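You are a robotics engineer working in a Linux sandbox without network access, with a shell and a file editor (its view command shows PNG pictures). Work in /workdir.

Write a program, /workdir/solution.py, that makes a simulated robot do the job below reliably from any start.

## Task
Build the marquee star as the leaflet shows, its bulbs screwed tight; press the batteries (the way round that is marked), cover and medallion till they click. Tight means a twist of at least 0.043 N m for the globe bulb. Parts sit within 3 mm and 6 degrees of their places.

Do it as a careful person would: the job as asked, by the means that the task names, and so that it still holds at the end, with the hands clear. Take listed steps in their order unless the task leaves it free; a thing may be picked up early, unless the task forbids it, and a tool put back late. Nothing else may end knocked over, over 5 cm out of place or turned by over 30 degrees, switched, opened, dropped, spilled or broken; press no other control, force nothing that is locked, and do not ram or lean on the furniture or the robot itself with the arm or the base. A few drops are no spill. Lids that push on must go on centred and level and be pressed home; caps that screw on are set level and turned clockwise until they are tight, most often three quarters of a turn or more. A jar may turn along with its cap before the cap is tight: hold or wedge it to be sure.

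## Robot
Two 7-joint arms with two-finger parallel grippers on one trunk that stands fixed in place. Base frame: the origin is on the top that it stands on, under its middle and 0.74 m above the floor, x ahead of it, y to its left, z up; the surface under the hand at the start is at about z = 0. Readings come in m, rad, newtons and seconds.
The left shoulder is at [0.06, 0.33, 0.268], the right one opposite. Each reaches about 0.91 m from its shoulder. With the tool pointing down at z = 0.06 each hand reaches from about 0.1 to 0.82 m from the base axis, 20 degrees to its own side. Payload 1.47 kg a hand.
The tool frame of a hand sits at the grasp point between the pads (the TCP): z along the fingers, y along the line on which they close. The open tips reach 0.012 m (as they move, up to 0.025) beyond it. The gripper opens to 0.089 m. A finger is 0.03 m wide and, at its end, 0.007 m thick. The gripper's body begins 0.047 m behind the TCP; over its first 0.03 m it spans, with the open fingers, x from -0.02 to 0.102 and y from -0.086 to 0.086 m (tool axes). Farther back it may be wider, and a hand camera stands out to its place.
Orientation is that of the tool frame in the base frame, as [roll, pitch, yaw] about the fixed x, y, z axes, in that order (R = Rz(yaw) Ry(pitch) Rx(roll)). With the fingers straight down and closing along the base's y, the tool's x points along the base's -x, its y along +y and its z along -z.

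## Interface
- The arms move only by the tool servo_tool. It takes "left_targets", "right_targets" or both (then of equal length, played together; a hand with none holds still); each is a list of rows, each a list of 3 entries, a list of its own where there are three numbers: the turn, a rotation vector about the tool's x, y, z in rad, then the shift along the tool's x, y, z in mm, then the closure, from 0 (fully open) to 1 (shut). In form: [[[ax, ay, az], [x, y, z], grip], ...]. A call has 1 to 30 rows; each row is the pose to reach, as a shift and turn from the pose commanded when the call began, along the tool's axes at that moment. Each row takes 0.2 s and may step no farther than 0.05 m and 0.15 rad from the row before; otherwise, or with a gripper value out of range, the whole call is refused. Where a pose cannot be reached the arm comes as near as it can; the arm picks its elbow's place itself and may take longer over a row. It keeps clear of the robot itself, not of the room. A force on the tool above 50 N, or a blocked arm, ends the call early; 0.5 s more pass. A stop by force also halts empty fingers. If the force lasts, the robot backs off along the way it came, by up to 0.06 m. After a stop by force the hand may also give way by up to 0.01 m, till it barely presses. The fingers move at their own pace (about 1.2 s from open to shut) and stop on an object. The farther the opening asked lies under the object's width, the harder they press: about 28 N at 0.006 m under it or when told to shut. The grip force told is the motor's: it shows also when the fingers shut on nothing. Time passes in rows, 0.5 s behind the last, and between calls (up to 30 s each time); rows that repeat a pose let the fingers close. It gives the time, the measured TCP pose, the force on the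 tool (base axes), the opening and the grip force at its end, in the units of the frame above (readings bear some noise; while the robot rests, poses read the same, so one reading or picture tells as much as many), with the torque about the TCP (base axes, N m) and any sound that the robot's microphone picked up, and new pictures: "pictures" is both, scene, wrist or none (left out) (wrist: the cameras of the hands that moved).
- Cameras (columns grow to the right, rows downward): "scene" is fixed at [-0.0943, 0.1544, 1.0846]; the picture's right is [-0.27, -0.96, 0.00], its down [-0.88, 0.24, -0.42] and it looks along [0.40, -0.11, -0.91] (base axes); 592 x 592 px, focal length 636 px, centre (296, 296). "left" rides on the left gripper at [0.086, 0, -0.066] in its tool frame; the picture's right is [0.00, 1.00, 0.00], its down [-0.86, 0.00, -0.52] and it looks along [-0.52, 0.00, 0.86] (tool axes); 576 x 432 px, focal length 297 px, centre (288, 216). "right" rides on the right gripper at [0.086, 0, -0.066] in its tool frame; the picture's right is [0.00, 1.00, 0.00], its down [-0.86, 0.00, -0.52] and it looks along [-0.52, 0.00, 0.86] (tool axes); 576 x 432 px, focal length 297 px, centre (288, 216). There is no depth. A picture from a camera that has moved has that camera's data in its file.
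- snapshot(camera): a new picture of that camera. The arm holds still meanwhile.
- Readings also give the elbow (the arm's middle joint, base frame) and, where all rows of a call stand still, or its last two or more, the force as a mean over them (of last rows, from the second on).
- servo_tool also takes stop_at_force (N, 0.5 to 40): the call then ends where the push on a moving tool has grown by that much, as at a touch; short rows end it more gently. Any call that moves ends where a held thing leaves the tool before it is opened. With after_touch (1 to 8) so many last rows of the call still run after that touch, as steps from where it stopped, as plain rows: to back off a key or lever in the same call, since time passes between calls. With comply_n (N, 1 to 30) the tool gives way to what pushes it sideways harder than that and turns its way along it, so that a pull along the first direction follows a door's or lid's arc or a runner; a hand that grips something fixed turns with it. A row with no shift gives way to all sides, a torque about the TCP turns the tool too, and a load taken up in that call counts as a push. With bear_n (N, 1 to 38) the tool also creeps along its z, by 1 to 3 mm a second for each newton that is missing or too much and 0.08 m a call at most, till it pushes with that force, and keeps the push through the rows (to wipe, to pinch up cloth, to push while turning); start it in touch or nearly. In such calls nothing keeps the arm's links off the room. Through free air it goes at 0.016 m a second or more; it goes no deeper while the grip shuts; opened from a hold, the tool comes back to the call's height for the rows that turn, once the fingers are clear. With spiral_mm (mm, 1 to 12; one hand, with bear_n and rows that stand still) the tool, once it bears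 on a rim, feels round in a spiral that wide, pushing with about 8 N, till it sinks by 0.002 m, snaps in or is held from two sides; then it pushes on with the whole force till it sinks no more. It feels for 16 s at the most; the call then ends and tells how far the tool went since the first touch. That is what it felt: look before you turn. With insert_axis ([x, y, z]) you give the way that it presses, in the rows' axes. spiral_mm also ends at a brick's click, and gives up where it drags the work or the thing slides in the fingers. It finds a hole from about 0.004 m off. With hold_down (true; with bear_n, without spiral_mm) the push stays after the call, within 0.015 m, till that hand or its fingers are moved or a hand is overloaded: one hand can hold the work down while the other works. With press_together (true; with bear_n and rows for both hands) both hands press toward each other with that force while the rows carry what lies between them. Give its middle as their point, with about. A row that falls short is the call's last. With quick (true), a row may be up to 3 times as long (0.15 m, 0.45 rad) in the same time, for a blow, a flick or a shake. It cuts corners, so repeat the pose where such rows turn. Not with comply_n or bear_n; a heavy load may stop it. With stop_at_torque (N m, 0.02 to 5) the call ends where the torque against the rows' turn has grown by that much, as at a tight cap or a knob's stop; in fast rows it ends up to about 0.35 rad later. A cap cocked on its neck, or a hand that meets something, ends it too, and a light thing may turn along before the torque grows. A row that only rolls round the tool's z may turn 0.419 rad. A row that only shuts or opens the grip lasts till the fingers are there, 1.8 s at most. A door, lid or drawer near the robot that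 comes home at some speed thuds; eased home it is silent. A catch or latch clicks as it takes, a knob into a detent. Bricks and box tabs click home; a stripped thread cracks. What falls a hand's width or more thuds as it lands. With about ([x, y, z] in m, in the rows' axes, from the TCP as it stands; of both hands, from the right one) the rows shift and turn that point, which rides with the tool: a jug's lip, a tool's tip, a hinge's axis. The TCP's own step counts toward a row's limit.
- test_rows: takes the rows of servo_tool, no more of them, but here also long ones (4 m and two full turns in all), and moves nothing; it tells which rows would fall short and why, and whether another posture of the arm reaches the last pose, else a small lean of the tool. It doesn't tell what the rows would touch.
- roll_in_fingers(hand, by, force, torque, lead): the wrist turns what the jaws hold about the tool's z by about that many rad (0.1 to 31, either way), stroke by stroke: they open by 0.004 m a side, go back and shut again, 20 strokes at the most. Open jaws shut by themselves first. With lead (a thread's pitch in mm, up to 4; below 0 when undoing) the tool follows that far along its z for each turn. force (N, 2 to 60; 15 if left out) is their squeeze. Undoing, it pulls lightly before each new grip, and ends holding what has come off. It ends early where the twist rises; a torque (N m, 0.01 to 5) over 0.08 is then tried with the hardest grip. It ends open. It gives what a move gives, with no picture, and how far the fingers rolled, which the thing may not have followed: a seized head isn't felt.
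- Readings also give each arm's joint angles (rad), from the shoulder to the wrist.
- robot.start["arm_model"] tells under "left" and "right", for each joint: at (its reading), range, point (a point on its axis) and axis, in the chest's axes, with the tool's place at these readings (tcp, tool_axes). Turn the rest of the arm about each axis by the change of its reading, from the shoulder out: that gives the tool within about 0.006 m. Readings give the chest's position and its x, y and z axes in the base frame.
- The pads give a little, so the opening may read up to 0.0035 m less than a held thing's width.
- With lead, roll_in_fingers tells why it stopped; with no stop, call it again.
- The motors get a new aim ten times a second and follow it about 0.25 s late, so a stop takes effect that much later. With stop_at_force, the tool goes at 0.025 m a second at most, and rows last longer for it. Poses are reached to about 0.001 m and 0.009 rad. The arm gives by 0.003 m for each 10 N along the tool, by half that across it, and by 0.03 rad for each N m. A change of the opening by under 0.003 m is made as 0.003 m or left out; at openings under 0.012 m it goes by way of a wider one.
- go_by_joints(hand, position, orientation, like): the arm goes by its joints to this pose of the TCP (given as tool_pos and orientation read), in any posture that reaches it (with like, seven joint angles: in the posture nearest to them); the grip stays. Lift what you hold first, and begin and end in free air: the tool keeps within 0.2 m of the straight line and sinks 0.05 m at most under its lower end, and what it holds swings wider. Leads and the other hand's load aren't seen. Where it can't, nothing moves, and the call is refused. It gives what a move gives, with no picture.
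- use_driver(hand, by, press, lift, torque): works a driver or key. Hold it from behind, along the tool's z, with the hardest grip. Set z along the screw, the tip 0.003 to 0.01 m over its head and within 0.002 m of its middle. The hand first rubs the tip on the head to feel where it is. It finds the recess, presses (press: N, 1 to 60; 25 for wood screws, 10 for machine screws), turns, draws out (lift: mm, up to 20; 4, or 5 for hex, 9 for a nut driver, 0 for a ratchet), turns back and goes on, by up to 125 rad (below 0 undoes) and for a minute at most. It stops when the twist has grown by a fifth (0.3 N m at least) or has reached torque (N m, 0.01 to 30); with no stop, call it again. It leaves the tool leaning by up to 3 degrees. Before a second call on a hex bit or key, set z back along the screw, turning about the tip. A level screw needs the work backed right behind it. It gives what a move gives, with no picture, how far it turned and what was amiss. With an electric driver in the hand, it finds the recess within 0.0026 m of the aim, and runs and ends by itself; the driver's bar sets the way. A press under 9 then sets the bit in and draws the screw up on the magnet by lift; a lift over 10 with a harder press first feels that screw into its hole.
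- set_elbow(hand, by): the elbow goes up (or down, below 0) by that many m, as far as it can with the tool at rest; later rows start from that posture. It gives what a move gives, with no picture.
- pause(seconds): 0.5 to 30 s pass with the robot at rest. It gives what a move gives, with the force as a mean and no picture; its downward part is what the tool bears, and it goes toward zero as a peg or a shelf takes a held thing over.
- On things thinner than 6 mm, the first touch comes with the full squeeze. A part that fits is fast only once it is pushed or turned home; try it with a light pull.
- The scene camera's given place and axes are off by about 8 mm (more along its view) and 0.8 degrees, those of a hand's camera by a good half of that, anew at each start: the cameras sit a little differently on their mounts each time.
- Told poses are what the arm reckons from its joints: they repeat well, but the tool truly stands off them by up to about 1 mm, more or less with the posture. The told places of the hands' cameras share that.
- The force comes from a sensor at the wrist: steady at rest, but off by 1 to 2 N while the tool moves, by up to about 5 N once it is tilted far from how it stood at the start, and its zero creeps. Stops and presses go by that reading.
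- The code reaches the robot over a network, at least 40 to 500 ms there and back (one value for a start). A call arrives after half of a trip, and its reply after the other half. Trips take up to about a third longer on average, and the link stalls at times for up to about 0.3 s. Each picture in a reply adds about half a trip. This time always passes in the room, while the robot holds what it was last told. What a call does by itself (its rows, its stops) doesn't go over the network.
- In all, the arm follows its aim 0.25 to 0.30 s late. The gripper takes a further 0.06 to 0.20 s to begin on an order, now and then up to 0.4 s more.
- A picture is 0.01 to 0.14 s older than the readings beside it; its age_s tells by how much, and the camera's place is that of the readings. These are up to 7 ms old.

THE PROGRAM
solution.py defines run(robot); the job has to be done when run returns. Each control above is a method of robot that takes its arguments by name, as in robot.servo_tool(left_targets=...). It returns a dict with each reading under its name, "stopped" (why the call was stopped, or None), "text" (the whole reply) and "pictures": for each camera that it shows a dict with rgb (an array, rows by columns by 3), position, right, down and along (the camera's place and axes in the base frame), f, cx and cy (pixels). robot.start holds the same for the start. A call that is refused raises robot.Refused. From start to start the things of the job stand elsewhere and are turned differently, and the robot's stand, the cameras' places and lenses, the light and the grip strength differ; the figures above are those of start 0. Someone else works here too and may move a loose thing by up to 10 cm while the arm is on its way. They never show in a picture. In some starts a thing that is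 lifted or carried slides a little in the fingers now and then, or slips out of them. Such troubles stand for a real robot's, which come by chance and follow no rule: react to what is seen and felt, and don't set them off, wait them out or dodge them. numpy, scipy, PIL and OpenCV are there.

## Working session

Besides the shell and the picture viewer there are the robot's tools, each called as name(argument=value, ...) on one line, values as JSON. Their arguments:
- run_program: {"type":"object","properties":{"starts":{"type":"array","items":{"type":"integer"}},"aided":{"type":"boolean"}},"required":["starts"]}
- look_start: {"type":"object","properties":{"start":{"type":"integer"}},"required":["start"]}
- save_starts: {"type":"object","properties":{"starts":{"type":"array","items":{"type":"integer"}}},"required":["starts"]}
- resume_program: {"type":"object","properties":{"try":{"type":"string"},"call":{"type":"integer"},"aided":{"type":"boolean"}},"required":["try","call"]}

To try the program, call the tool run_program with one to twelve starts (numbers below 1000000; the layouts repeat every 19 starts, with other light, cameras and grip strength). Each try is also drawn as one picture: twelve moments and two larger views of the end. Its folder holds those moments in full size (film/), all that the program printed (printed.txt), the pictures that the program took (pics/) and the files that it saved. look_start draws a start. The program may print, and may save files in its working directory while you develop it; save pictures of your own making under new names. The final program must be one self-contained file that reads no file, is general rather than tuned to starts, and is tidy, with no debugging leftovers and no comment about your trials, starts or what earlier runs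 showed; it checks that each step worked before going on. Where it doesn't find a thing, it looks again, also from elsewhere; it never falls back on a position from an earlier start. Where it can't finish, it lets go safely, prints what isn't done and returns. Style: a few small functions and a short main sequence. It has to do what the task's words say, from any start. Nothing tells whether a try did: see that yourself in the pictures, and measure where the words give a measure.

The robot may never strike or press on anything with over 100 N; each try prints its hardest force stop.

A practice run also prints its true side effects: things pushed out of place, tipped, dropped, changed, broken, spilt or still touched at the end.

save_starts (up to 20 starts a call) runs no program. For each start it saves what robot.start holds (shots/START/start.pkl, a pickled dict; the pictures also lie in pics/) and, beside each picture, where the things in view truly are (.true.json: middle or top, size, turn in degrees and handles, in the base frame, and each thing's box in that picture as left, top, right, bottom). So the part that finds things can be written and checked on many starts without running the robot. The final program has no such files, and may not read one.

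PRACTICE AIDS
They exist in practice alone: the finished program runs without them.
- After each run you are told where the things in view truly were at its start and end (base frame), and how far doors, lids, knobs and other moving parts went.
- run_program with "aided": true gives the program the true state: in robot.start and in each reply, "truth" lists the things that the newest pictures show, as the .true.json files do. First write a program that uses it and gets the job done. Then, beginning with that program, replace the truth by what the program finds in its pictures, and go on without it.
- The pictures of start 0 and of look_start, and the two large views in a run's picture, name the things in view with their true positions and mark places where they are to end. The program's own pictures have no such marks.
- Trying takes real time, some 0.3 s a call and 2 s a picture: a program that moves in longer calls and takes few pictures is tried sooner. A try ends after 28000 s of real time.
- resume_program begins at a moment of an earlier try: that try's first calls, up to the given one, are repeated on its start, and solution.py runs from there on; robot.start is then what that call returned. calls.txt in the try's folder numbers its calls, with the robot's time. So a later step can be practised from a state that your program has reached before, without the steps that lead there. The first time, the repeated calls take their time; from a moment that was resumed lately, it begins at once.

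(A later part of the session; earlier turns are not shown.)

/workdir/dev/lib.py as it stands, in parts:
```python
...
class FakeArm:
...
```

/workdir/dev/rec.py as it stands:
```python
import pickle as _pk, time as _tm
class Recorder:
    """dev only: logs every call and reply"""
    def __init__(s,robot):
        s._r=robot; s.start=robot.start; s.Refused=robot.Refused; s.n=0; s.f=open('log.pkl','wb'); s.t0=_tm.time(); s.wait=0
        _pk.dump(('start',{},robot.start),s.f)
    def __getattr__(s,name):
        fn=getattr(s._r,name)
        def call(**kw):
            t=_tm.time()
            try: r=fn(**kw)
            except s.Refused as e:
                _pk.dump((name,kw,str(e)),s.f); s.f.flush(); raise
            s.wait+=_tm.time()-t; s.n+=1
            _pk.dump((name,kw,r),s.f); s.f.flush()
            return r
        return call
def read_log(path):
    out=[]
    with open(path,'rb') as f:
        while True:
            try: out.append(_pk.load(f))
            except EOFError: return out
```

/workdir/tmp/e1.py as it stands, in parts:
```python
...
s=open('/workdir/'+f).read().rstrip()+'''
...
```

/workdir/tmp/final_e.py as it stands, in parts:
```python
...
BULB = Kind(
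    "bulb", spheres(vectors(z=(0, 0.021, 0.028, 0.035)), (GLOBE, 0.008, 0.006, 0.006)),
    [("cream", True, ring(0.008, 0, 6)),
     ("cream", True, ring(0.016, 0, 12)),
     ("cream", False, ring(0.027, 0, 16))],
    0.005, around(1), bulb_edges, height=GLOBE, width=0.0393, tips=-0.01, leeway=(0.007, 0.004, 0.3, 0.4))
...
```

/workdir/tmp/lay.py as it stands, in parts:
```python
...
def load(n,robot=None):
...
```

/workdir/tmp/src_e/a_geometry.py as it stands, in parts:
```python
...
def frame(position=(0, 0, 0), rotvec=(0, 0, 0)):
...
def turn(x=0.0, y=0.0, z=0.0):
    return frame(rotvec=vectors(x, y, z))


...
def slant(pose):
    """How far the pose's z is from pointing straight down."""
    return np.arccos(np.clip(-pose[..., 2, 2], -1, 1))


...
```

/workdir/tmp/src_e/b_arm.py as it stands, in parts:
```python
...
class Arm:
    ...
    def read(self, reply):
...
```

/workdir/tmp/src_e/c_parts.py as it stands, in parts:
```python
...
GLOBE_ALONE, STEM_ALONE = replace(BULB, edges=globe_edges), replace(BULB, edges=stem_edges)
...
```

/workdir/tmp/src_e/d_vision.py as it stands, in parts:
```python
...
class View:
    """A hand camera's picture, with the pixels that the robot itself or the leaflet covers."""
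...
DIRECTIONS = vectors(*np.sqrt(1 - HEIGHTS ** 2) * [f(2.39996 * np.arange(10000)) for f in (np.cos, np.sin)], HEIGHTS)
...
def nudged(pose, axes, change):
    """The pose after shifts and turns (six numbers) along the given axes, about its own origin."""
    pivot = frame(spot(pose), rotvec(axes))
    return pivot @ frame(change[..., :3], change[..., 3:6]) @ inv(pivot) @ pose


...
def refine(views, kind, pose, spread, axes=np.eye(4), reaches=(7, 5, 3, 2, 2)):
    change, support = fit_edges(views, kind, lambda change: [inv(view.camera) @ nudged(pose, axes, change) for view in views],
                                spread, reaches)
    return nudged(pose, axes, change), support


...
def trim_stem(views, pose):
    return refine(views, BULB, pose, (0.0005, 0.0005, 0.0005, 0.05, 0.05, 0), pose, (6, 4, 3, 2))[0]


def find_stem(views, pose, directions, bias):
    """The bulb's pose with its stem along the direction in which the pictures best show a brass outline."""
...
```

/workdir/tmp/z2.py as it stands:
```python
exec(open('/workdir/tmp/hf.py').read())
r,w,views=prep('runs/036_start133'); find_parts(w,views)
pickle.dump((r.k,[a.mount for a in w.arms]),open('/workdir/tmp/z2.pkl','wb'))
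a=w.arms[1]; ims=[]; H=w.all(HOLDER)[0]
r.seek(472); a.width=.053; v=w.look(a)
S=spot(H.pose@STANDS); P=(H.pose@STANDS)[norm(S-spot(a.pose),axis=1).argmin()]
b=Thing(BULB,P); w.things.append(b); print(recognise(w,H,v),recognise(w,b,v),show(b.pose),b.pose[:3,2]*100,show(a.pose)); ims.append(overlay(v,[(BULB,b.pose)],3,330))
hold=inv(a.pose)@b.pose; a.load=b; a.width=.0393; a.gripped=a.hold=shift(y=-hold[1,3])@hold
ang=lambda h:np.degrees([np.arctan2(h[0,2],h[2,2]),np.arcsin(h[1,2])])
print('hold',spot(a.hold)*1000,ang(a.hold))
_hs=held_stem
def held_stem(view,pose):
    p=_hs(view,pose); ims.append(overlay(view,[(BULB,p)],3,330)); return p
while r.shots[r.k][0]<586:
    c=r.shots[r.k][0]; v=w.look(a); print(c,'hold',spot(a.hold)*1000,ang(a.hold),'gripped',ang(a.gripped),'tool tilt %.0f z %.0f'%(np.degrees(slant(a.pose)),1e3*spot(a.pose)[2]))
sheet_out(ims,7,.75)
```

```bash
cd /workdir && export OMP_NUM_THREADS=1 OPENBLAS_NUM_THREADS=1 && cat > tmp/z4.py <<'E'
exec(open('/workdir/dev/lib.py').read())
res=[]
for d in pickle.load(open(sys.argv[1],'rb')):
    a=FakeArm(d['pose'],d['width'],d['mount']); v=View(d['pic'],a)
    pose,sup=refine([v],GLOBE_ALONE,a.pose@d['gripped'],(0.002,0.0004,0.002,0.006,0.06,0.04),a.pose)
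    near=DIRECTIONS[DIRECTIONS@pose[:3,2]>0.6]; found=find_stem([v],pose,near,-0.25*norm(near-pose[:3,2],axis=1)); kept=trim_stem([v],pose)
    before,now=(refine([v],STEM_ALONE,g,(0,0,0,0.05,0.05,0),g,(6,4,3,2))[1] for g in (pose,found))
    ang=lambda P:np.degrees([np.arctan2(*(inv(a.pose)@P)[[0,2],2]),np.arcsin((inv(a.pose)@P)[1,2])])
    res.append((d['run'][5:],d['n'],sup,before,now,ang(d['true']),ang(pose),ang(kept),ang(found)))
pickle.dump(res,open(sys.argv[1]+'.res','wb'))
E
(python tmp/z4.py tmp/held_a.pkl & python tmp/z4.py tmp/held_b.pkl; wait); python - <<'E'
import pickle,numpy as np
from numpy.linalg import norm
np.set_printoptions(precision=0,suppress=True)
R=[x for f in 'ab' for x in pickle.load(open('/workdir/tmp/held_%s.pkl.res'%f,'rb'))]; print(len(R))
for run,n,sup,b,w,t,p,k,f in R:
    if norm(k-t)>5 or norm(f-t)>5: print('%-12s %4d sup %.2f before %.2f now %.2f'%(run,n,sup,b,w),'true',t,'exp',p-t,'kept',k-t,'found',f-t,'FOUND' if w>b+.05 else 'kept','BAD' if norm((f if w>b+.05 else k)-t)>5 else '')
E
```

```text
496
016_start16   429 sup 0.34 before 0.00 now 0.74 true [10. -0.] exp [-11.   2.] kept [-11.   2.] found [-13.  17.] FOUND BAD
016_start16   432 sup 0.27 before 0.03 now 0.61 true [-0. 13.] exp [ -1. -11.] kept [ -1. -11.] found [-1.  4.] FOUND 
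016_start16   609 sup 0.90 before 1.00 now 1.00 true [-30.  -0.] exp [60.  0.] kept [60.  0.] found [60.  0.] kept BAD
016_start17   556 sup 0.93 before 1.00 now 1.00 true [-38.  -8.] exp [76.  8.] kept [78.  8.] found [78.  8.] kept BAD
016_start18   640 sup 0.92 before 0.72 now 0.60 true [-2.  2.] exp [ 2. -2.] kept [ 3. -5.] found [ 3. -5.] kept BAD
016_start18   758 sup 0.87 before 0.90 now 0.44 true [0. 0.] exp [1. 1.] kept [2. 1.] found [14.  2.] kept 
016_start18   762 sup 0.84 before 0.64 now 0.68 true [ 4. -6.] exp [-3.  7.] kept [-2.  7.] found [-2.  7.] kept BAD
016_start18   766 sup 0.86 before 0.60 now 0.24 true [1. 0.] exp [-0.  0.] kept [0. 1.] found [16.  5.] kept 
016_start18   770 sup 0.86 before 1.00 now 1.00 true [ 5. -6.] exp [-4.  6.] kept [-2.  7.] found [-2.  7.] kept BAD
016_start18   774 sup 0.85 before 0.60 now 0.41 true [ 1. -0.] exp [-1.  1.] kept [0. 1.] found [18.  4.] kept 
016_start18   778 sup 0.87 before 0.77 now 0.77 true [ 5. -8.] exp [-5.  9.] kept [-3.  9.] found [-3.  9.] kept BAD
016_start18   865 sup 0.87 before 0.16 now 0.16 true [-3.  1.] exp [ 4. -2.] kept [ 6. -1.] found [ 6. -1.] kept BAD
016_start19   550 sup 0.80 before 0.44 now 0.44 true [ -6. -42.] exp [ 2. -0.] kept [5. 2.] found [5. 2.] kept BAD
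016_start19   589 sup 0.89 before 0.40 now 0.43 true [1. 0.] exp [0. 0.] kept [1. 0.] found [ 9. -0.] kept 
016_start19   592 sup 0.92 before 0.56 now 0.56 true [13.  8.] exp [-12.  -8.] kept [-11.  -8.] found [-11.  -8.] kept BAD
016_start19   854 sup 0.81 before 0.88 now 0.90 true [42. 13.] exp [-4.  0.] kept [2. 4.] found [5. 4.] kept 
016_start20   284 sup 0.94 before 0.68 now 0.40 true [-0.  0.] exp [-0. -0.] kept [-0.  1.] found [17.  0.] kept 
016_start20   287 sup 0.97 before 0.76 now 0.68 true [31.  9.] exp [-31.  -9.] kept [-30.  -9.] found [-30.  -9.] kept BAD
016_start20   584 sup 0.90 before 0.68 now 0.68 true [ 5. -1.] exp [-5.  1.] kept [-4.  6.] found [-4.  6.] kept BAD
016_start20   699 sup 0.83 before 0.08 now 0.91 true [10. -9.] exp [-10.   9.] kept [-10.  10.] found [-9. 21.] FOUND BAD
016_start20   713 sup 0.90 before 0.00 now 1.00 true [4. 9.] exp [-4. -9.] kept [-4. -9.] found [-2.  7.] FOUND BAD
016_start20   716 sup 0.81 before 0.04 now 0.56 true [ 4. 15.] exp [ -3. -15.] kept [ -5. -13.] found [-3.  2.] FOUND 
016_start23   388 sup 0.91 before 0.24 now 0.32 true [ 4. -5.] exp [-4.  5.] kept [-9.  5.] found [-10.   4.] FOUND BAD
016_start23   729 sup 0.98 before 0.60 now 0.44 true [ 1. -1.] exp [-2.  1.] kept [-2.  2.] found [11.  3.] kept 
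016_start23   733 sup 0.95 before 0.64 now 0.64 true [23. -5.] exp [-23.   5.] kept [-23.   6.] found [-23.   7.] kept BAD
016_start30   510 sup 0.89 before 0.40 now 0.40 true [2. 4.] exp [-2. -3.] kept [-2. -7.] found [-2. -7.] kept BAD
016_start30   613 sup 0.87 before 0.71 now 0.71 true [-2.  1.] exp [ 6. -1.] kept [7. 4.] found [7. 4.] kept BAD
016_start30   616 sup 0.84 before 0.72 now 0.68 true [4. 6.] exp [ 0. -5.] kept [-1. -1.] found [15.  1.] kept 
016_start30   772 sup 0.73 before 1.00 now 1.00 true [23. -1.] exp [8. 2.] kept [7. 9.] found [7. 9.] kept BAD
016_start31   368 sup 0.77 before 0.68 now 0.64 true [ 5. -3.] exp [-2.  1.] kept [-5.  3.] found [-5.  3.] kept BAD
016_start32   246 sup 0.82 before 0.68 now 0.41 true [0. 0.] exp [0. 0.] kept [1. 0.] found [12. -0.] kept 
016_start32   359 sup 0.93 before 0.76 now 0.72 true [8. 0.] exp [-4. -1.] kept [-6.  1.] found [-6.  1.] kept BAD
016_start32   621 sup 0.92 before 0.52 now 0.41 true [ 2. -3.] exp [2. 4.] kept [-2.  4.] found [10.  4.] kept 
016_start32   624 sup 0.94 before 0.52 now 0.52 true [  8. -11.] exp [-4. 12.] kept [-7. 12.] found [-7. 12.] kept BAD
016_start32   717 sup 0.87 before 0.16 now 0.16 true [ -8. -53.] exp [ 5. -2.] kept [ 5. -2.] found [ 6. -2.] kept BAD
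016_start32   720 sup 0.92 before 0.20 now 0.20 true [ -8. -53.] exp [ 5. -2.] kept [ 6. -2.] found [ 6. -2.] kept BAD
016_start32   755 sup 0.81 before 0.68 now 0.68 true [ 12. -11.] exp [-11.  10.] kept [-12.   7.] found [-12.   7.] kept BAD
016_start33   368 sup 0.88 before 0.68 now 0.68 true [11.  1.] exp [-6.  0.] kept [-11.  -1.] found [-11.  -1.] kept BAD
019_start35   236 sup 0.92 before 0.88 now 0.81 true [-28.   7.] exp [59. -7.] kept [59. -8.] found [59. -8.] kept BAD
019_start35   483 sup 0.98 before 0.52 now 0.50 true [0. 0.] exp [-0. -0.] kept [ 0. -1.] found [15.  5.] kept 
019_start36   520 sup 0.98 before 0.98 now 0.98 true [-37.  -8.] exp [77.  9.] kept [77.  8.] found [77.  8.] kept BAD
019_start36   652 sup 0.95 before 0.72 now 0.45 true [-1.  0.] exp [0. 0.] kept [1. 0.] found [10. -0.] kept 
019_start38   217 sup 0.81 before 0.93 now 1.00 true [25.  1.] exp [ 7. -1.] kept [ 6. -7.] found [ 6. -7.] FOUND BAD
019_start38   505 sup 0.74 before 0.79 now 0.79 true [-3.  4.] exp [ 3. -3.] kept [ 4. -8.] found [ 4. -8.] kept BAD
019_start39   343 sup 0.90 before 0.56 now 0.56 true [3. 2.] exp [-4. -1.] kept [-7. -3.] found [-7. -3.] kept BAD
019_start42   347 sup 0.87 before 0.68 now 0.68 true [-7. -1.] exp [7. 1.] kept [7. 8.] found [7. 9.] kept BAD
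019_start42   452 sup 0.98 before 0.64 now 0.38 true [ 2. -6.] exp [-2.  6.] kept [-1. -0.] found [ 9. -1.] kept 
019_start42   691 sup 0.95 before 0.64 now 0.76 true [-4. -3.] exp [4. 3.] kept [ 5. -2.] found [ 5. -2.] FOUND BAD
019_start42   694 sup 0.89 before 0.76 now 0.71 true [ 0. -6.] exp [0. 5.] kept [3. 1.] found [15. -0.] kept 
019_start42   939 sup 0.77 before 1.00 now 1.00 true [33.  1.] exp [ 6. -1.] kept [7. 5.] found [7. 5.] kept BAD
019_start42   940 sup 0.74 before 1.00 now 1.00 true [33.  1.] exp [ 6. -1.] kept [7. 5.] found [7. 5.] kept BAD
019_start42   943 sup 0.96 before 1.00 now 1.00 true [-37.   7.] exp [77. -7.] kept [77. -0.] found [77. -0.] kept BAD
019_start42   971 sup 0.97 before 0.32 now 0.32 true [ 3. -4.] exp [-5.  4.] kept [-9.  7.] found [-9.  7.] kept BAD
019_start43   329 sup 0.95 before 0.32 now 0.33 true [ 0. -0.] exp [0. 0.] kept [1. 0.] found [13. -0.] kept 
019_start49   765 sup 0.92 before 0.56 now 0.33 true [0. 0.] exp [-0. -0.] kept [ 1. -1.] found [7. 2.] kept 
019_start53   498 sup 0.96 before 0.95 now 0.95 true [-37.   7.] exp [77. -6.] kept [78. -7.] found [78. -7.] kept BAD
019_start53   670 sup 0.94 before 0.36 now 0.55 true [-0. -0.] exp [0. 0.] kept [1. 0.] found [7. 0.] FOUND BAD
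019_start53   673 sup 0.94 before 0.64 now 0.64 true [7. 7.] exp [-8. -7.] kept [-7. -7.] found [-7. -7.] kept BAD
019_start53   677 sup 0.97 before 0.36 now 0.56 true [1. 1.] exp [-1. -1.] kept [-0. -1.] found [ 9. -4.] FOUND BAD
019_start53   680 sup 0.98 before 0.48 now 0.48 true [11.  8.] exp [-11.  -8.] kept [-10.  -8.] found [-10.  -8.] kept BAD
019_start53   684 sup 0.98 before 0.40 now 0.50 true [1. 1.] exp [-1. -1.] kept [-1. -1.] found [ 9. -5.] FOUND BAD
019_start53   687 sup 0.95 before 0.52 now 0.56 true [10.  7.] exp [-10.  -7.] kept [-10.  -8.] found [-10.  -7.] kept BAD
019_start53   691 sup 0.95 before 0.48 now 0.51 true [1. 1.] exp [-1. -1.] kept [-0. -1.] found [ 8. -5.] kept 
019_start53   858 sup 0.94 before 0.36 now 0.50 true [-0. -0.] exp [0. 0.] kept [ 1. -1.] found [7. 0.] FOUND BAD
019_start53   861 sup 0.92 before 0.64 now 0.64 true [13.  3.] exp [-13.  -3.] kept [-12.  -4.] found [-12.  -4.] kept BAD
```

```bash
cd /workdir && export OMP_NUM_THREADS=1 OPENBLAS_NUM_THREADS=1 && cat > tmp/z5.py <<'E'
exec(open('/workdir/dev/lib.py').read())
res=[]; rng=np.random.default_rng(0)
for d in pickle.load(open(sys.argv[1],'rb')):
    a=FakeArm(d['pose'],d['width'],d['mount']); v=View(d['pic'],a)
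    pose,sup=refine([v],GLOBE_ALONE,a.pose@d['gripped'],(0.002,0.0004,0.002,0.006,0.06,0.04),a.pose)
    ref=trim_stem([v],pose); s0=refine([v],STEM_ALONE,pose,(0,0,0,0.05,0.05,0),pose,(6,4,3,2))[1]
    if s0<0.15: continue
    for off in (0,8,15):
        az=rng.uniform(0,6.28); p=ref@frame(rotvec=np.radians(off)*np.array([np.cos(az),np.sin(az),0])) if off else pose
        near=DIRECTIONS[DIRECTIONS@p[:3,2]>0.6]; found=find_stem([v],p,near,-0.25*norm(near-p[:3,2],axis=1)); kept=trim_stem([v],p)
        before,now=(refine([v],STEM_ALONE,g,(0,0,0,0.05,0.05,0),g,(6,4,3,2))[1] for g in (p,found))
        e=lambda P:np.degrees(norm(P[:3,2]-ref[:3,2]))
        res.append((off,before,now,e(kept),e(found),np.degrees(slant(d['gripped']@turn(y=np.pi)))))
pickle.dump(res,open(sys.argv[1]+'.res2','wb'))
E
(python tmp/z5.py tmp/held_a.pkl & python tmp/z5.py tmp/held_b.pkl; wait); cat > tmp/z6.py <<'E'
import pickle,numpy as np
R=np.array([x for f in 'ab' for x in pickle.load(open('/workdir/tmp/held_%s.pkl.res2'%f,'rb'))]); off,b,n,ek,ef,t=R.T
for name,rule in (('always',n>-1),('+.05',n>b+.05),('+.15',n>b+.15),('+.25',n>b+.25),('max.6',n>np.maximum(b+.05,.6)),('.35rest',n>b+.35*(1-b)),('.3rest',n>b+.3*(1-b))):
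    e=np.where(rule,ef,ek); print('%-8s'%name,' | '.join('off %d: >5: %d/%d >10: %d'%(o,(e[off==o]>5).sum(),(off==o).sum(),(e[off==o]>10).sum()) for o in (0,8,15)))
E
python tmp/z6.py; sed -i 's/    p=_hs(view,pose); ims.append.*/    near=DIRECTIONS[DIRECTIONS@pose[:3,2]>0.6]; f=find_stem([view],pose,near,-0.25*norm(near-pose[:3,2],axis=1)); print("    ",ang(inv(a.pose)@f),[round(float(refine([view],STEM_ALONE,g,(0,0,0,0.05,0.05,0),g,(6,4,3,2))[1]),2) for g in (pose,f)],end=" "); p=_hs(view,pose); ims.append(overlay(view,[(BULB,p@shift(z=.025))],3,330)*0+overlay(view,[(BULB,p)],3,500)[:330,85:415]); return p/' tmp/z2.py; python tmp/z2.py
```

```text
always   off 0: >5: 21/491 >10: 12 | off 8: >5: 42/491 >10: 25 | off 15: >5: 68/491 >10: 56
+.05     off 0: >5: 5/491 >10: 0 | off 8: >5: 37/491 >10: 11 | off 15: >5: 70/491 >10: 59
+.15     off 0: >5: 3/491 >10: 0 | off 8: >5: 37/491 >10: 9 | off 15: >5: 73/491 >10: 64
+.25     off 0: >5: 0/491 >10: 0 | off 8: >5: 45/491 >10: 11 | off 15: >5: 78/491 >10: 69
max.6    off 0: >5: 0/491 >10: 0 | off 8: >5: 62/491 >10: 8 | off 15: >5: 144/491 >10: 142
.35rest  off 0: >5: 0/491 >10: 0 | off 8: >5: 40/491 >10: 9 | off 15: >5: 81/491 >10: 73
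.3rest   off 0: >5: 1/491 >10: 0 | off 8: >5: 39/491 >10: 8 | off 15: >5: 74/491 >10: 65
True True [350.8 -40.1  45.1 180.    0.  180. ] [   0.    0. -100.] [350.5 -41.2  60.1 179.9   0.1  60.1]
hold [ 1.2  0.  15. ] [ 0.1 -0.1]
     [ 8.4 -0.5] [0.36, 0.46] 480 hold [ 1.2 -0.6 15.3] [ 8.4 -0.5] gripped [ 0.1 -0.1] tool tilt 1 z 154
     [ 0.8 -0.3] [0.6, 0.6] 483 hold [ 1.  -0.5 15.4] [ 0.8 -0.3] gripped [ 0.1 -0.1] tool tilt 8 z 104
     [12.5 -1.1] [0.24, 0.45] 487 hold [ 1.2 -0.6 15.3] [12.5 -1.1] gripped [ 0.1 -0.1] tool tilt 1 z 154
     [ 1.9 -1. ] [0.72, 0.76] 490 hold [ 0.  -0.  16.3] [ 1.7 -1. ] gripped [ 0.1 -0.1] tool tilt 12 z 155
     [ 0.6 -0.2] [0.56, 0.52] 493 hold [ 1.  -0.6 15.4] [ 0.7 -0.2] gripped [ 0.1 -0.1] tool tilt 12 z 105
     [10.5 -2. ] [0.32, 0.45] 497 hold [ 1.2 -0.6 15.3] [10.5 -2. ] gripped [ 0.1 -0.1] tool tilt 1 z 154
     [ 0.7 -0.3] [0.48, 0.48] 500 hold [ 1.  -0.5 15.3] [ 0.6 -0.3] gripped [ 0.1 -0.1] tool tilt 11 z 104
     [10.7 -2.9] [0.28, 0.45] 504 hold [ 1.1 -0.6 15.3] [10.7 -2.9] gripped [ 0.1 -0.1] tool tilt 1 z 154
     [ 1.2 -0.8] [0.64, 0.64] 507 hold [ 0.4 -0.2 15.9] [ 1.1 -0.8] gripped [ 0.1 -0.1] tool tilt 12 z 154
     [ 1.2 -0.6] [0.56, 0.56] 510 hold [ 0.6 -0.4 15.6] [ 1.2 -0.5] gripped [ 0.1 -0.1] tool tilt 11 z 105
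     [ 0.7 -0.3] [0.68, 0.68] 516 hold [ 1.1 -0.6 15.3] [ 0.7 -0.2] gripped [ 0.1 -0.1] tool tilt 2 z 132
     [ 4.1 -0.5] [0.6, 0.71] 519 hold [ 0.3 -0.4 15.9] [ 4.1 -0.5] gripped [ 0.1 -0.1] tool tilt 1 z 82
     [ 0.8 -0.2] [0.72, 0.72] 523 hold [ 0.8 -0.6 15.6] [ 0.8 -0.2] gripped [ 4.1 -0.5] tool tilt 17 z 132
     [ 0.7 -0.2] [0.68, 0.68] 526 hold [ 1.1 -0.5 15.4] [ 0.7 -0.2] gripped [ 4.1 -0.5] tool tilt 17 z 81
     [ 1.  -0.2] [0.76, 0.76] 530 hold [ 0.8 -0.5 15.6] [ 1.  -0.3] gripped [ 4.1 -0.5] tool tilt 12 z 131
     [ 0.6 -0.2] [0.68, 0.68] 533 hold [ 1.1 -0.6 15.4] [ 0.6 -0.2] gripped [ 4.1 -0.5] tool tilt 17 z 81
     [ 0.9 -0.4] [0.76, 0.76] 537 hold [ 0.8 -0.4 15.7] [ 0.9 -0.4] gripped [ 4.1 -0.5] tool tilt 12 z 131
     [ 0.6 -0.2] [0.68, 0.68] 540 hold [ 1.1 -0.6 15.4] [ 0.6 -0.2] gripped [ 4.1 -0.5] tool tilt 17 z 81
     [-0. -6.] [0.76, 0.76] 562 hold [-0.4 -0.6 16.1] [ 0.1 -5.7] gripped [ 4.1 -0.5] tool tilt 17 z 132
     [ 0.2 -5.9] [0.76, 0.76] 565 hold [ 0.5 -0.6 14.8] [ 0.3 -5.8] gripped [ 4.1 -0.5] tool tilt 6 z 132
     [  0.2 -10.2] [0.03, 0.8] 568 hold [-0.  -0.6 15.1] [  0.2 -10.2] gripped [ 4.1 -0.5] tool tilt 16 z 131
     [  0.9 -10.3] [0.84, 0.84] 571 hold [ 0.5 -0.4 13.8] [  0.8 -10.3] gripped [  0.2 -10.2] tool tilt 14 z 80
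     [ 0.2 -9.9] [0.8, 0.8] 575 hold [ 1.3 -0.6 13.2] [ 0.2 -9.9] gripped [  0.2 -10.2] tool tilt 10 z 129
     [ -0.1 -10.2] [0.76, 0.76] 578 hold [ 1.5 -0.5 13.2] [ -0.1 -10.2] gripped [ 0.2 -9.9] tool tilt 15 z 81
     [  0.2 -10. ] [0.8, 0.8] 582 hold [ 1.5 -0.6 13.1] [  0.2 -10. ] gripped [ 0.2 -9.9] tool tilt 11 z 129
     [  3.  -10.9] [0.88, 0.88] 585 hold [ 0.9 -0.4 13.5] [  2.9 -10.9] gripped [ 0.2 -9.9] tool tilt 10 z 80
```

View /workdir/tmp/m.png

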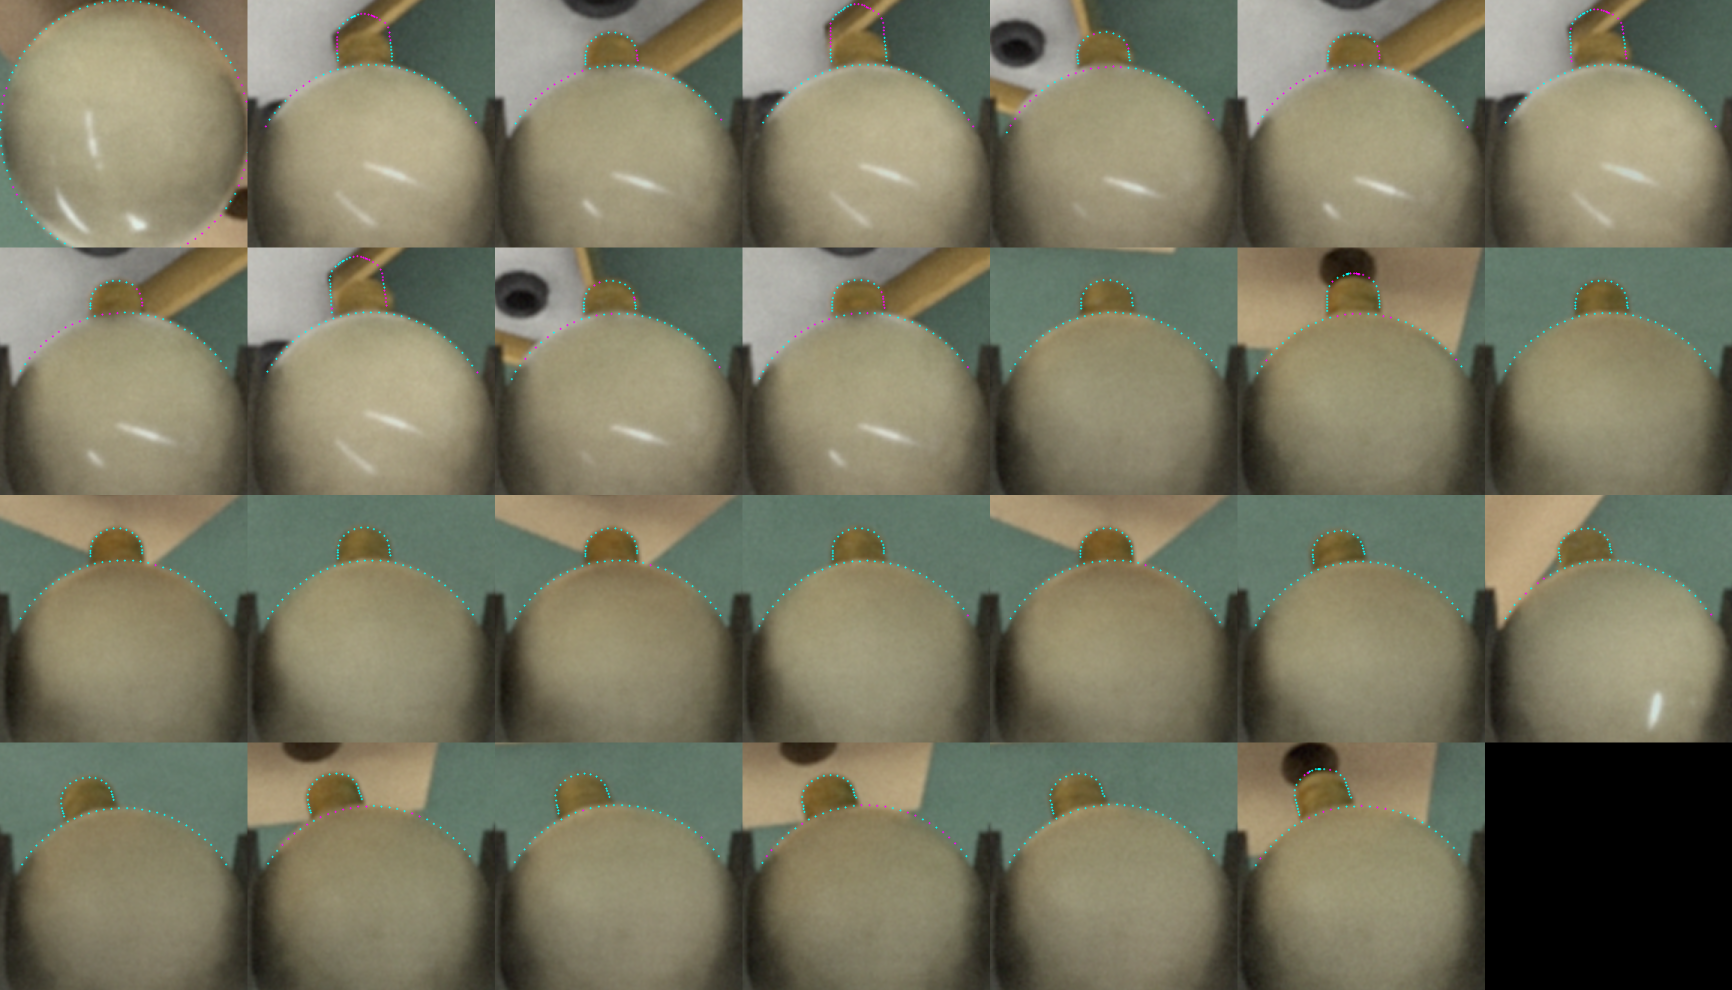

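```bash
cd /workdir && cmp solution.py tmp/final_e.py && echo same && wc -l solution.py && grep -n "def held_stem" -A40 src/d_vision.py && grep -n "def measure_hold" -A45 src/f_world.py
```

```text
same
1887 solution.py
229:def held_stem(view, pose):
230-    """The pose of a bulb in the fingers: as expected, unless its stem shows better in another direction."""
231-    near = DIRECTIONS[DIRECTIONS @ pose[:3, 2] > 0.6]
232-    found = find_stem([view], pose, near, -0.25 * norm(near - pose[:3, 2], axis=1))
233-    before, now = (refine([view], STEM_ALONE, guess, (0, 0, 0, 0.05, 0.05, 0), guess, (6, 4, 3, 2))[1] for guess in (pose, found))
234-    return found if now > before + 0.05 else trim_stem([view], pose)
235-
236-
86:def measure_hold(arm, view):
87-    """Finds how the load sits between the fingers now; it may have slid or swung since it was gripped."""
88-    arm.check_load()
89-    kind, pose = arm.load.kind, arm.pose @ arm.gripped
90-    shape, spread = GLOBE_ALONE if kind is BULB else kind, (0.002, 0.0004, 0.002, 0.006, 0.06, 0.04)
91-    pose, support = refine([view], shape, pose, spread, arm.pose)
92-    if support < 0.8:
93-        spread = np.array([0.003, 0.0005, 0.004, 0.03, 0.08, 0.08]) * ((1, 1, 1, 0, 0, 0) if kind is BULB else 1)
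94-        starts = nudged(arm.pose @ arm.hold, arm.pose, np.random.default_rng(0).normal(size=(40, 6)) * spread)
95-        fits = [refine([view], shape, start, spread, arm.pose, (12, 8, 5, 3, 2, 2)) for start in starts]
96-        moved, better = max(fits, key=lambda fit: fit[1] - 20 * apart(pose, fit[0]))
97-        if better > support + 0.1:
98-            pose, support, arm.gripped = moved, better, inv(arm.pose) @ moved
99-    if support < 0.35:
100-        raise Setback(f"can't make out the {kind.name} in the fingers")
101-    if kind is BULB:
102-        pose = held_stem(view, pose)
103-    arm.load.pose, arm.hold = pose, inv(arm.pose) @ pose
104-
105-
106-def oriented(views, thing, pose):
107-    """Of the poses with that outline, the one whose marks show, or else the nearest to the thing's last one."""
108-    twins = pose @ thing.kind.twins
109-    scores = np.maximum(likeness(views, thing.marks, twins), 0.55) if thing.marks else 0
110-    return twins[np.argmax(scores - 0.01 * norm(rotvec(inv(thing.pose) @ twins), axis=1))]
111-
112-
113-def outline(world, views, thing, pose, doubt):
114-    """Fits the thing's edges near the pose; returns the pose and the share of the edges that agree."""
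115-    kind = thing.kind
116-    if kind is BULB:
117-        pose, support = refine(views, GLOBE_ALONE, pose, (doubt, doubt, 0.001, 0, 0, 0), reaches=(10, 6, 3, 2))
118-        stem = world.stance(spot(pose))
119-        if stem is None:
120-            lying = DIRECTIONS[DIRECTIONS[:, 2] > -0.72]
121-            unlikely = 0.1 * abs(lying[:, 2] + 0.39).clip(0, 0.8) + 0.06 * norm(lying - thing.pose[:3, 2], axis=1)
122-            pose = find_stem(views, pose, lying, -unlikely)
123-            stem = pose[:3, 2]
124-        return pointing(spot(pose), stem), support
125-    spread = (doubt, doubt, 0.0007, 0.003, 0.003, 0.1 * (kind is not MEDALLION))
126-    fitted, support = refine(views, kind, pose, spread, reaches=(12, 8, 5, 3, 2, 2))
127-    if kind is BATTERY:
128-        rough = settle(views, kind.probes, pose, (doubt, doubt, 0, 0, 0, 0.1))[0]
129-        rough = slid(pose, refine(views, WRAPPER, rough, spread, reaches=(12, 8, 5))[0])
130-        fits = (fitted, support), refine(views, kind, rough, spread, reaches=(3, 2, 2))
131-        fitted, support = max(fits, key=lambda fit: fit[1] + likeness(views, kind.probes, fit[0]))
```

```bash
cd /workdir && python - <<'E'
def sub(f,a,b):
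    s=open(f).read()
    assert s.count(a)==1,(f,a,s.count(a))
    open(f,'w').write(s.replace(a,b))
sub('src/d_vision.py','return found if now > before + 0.05 else','return found if now > before + 0.35 * (1 - before) else')
sub('src/f_world.py','starts = nudged(arm.pose @ arm.hold, arm.pose, np.random','starts = nudged(pose, arm.pose, np.random')
E
grep -n "gripped" src/*.py; python dev/build.py && diff solution.py tmp/final_e.py; awk 'length>130' solution.py | wc -l; python -m pyflakes solution.py 2>&1 | head
```

```text
src/b_arm.py:114:        self.load, self.gripped, self.hold = None, None, None
src/c_parts.py:15:    width: float = 0.0       # where it is gripped
src/c_parts.py:18:    ways: int = 12           # from how many sides it can be gripped
src/f_world.py:87:    """Finds how the load sits between the fingers now; it may have slid or swung since it was gripped."""
src/f_world.py:89:    kind, pose = arm.load.kind, arm.pose @ arm.gripped
src/f_world.py:98:            pose, support, arm.gripped = moved, better, inv(arm.pose) @ moved
src/g_handling.py:31:    flat = thing.pose if slant(kind.rest) < 0.1 else thing.pose @ kind.rest     # on edge, it is gripped as if upright
src/g_handling.py:94:            arm.gripped = arm.hold = shift(y=-hold[1, 3]) @ hold
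src/g_handling.py:302:    arm.gripped = arm.hold = arm.hold @ step
855c855
<     return found if now > before + 0.35 * (1 - before) else trim_stem([view], pose)
---
>     return found if now > before + 0.05 else trim_stem([view], pose)
1148c1148
<         starts = nudged(pose, arm.pose, np.random.default_rng(0).normal(size=(40, 6)) * spread)
---
>         starts = nudged(arm.pose @ arm.hold, arm.pose, np.random.default_rng(0).normal(size=(40, 6)) * spread)
0
python3.13: No module named pyflakes
```

```bash
cd /workdir && python - <<'E'
def sub(f,a,b):
    s=open(f).read()
    assert s.count(a)==1,(f,a,s.count(a))
    open(f,'w').write(s.replace(a,b))
sub('src/f_world.py','''        starts = nudged(pose, arm.pose, np.random''','''        last = pose if kind is BULB else arm.pose @ arm.hold
        starts = nudged(last, arm.pose, np.random''')
E
python dev/build.py && diff solution.py tmp/final_e.py; awk 'length>130' solution.py | wc -l; python -c "import ast;ast.parse(open('solution.py').read());print('ok')"; cp solution.py tmp/final_f.py
```

```text
855c855
<     return found if now > before + 0.35 * (1 - before) else trim_stem([view], pose)
---
>     return found if now > before + 0.05 else trim_stem([view], pose)
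1148,1149c1148
<         last = pose if kind is BULB else arm.pose @ arm.hold
<         starts = nudged(last, arm.pose, np.random.default_rng(0).normal(size=(40, 6)) * spread)
---
>         starts = nudged(arm.pose @ arm.hold, arm.pose, np.random.default_rng(0).normal(size=(40, 6)) * spread)
0
ok
```

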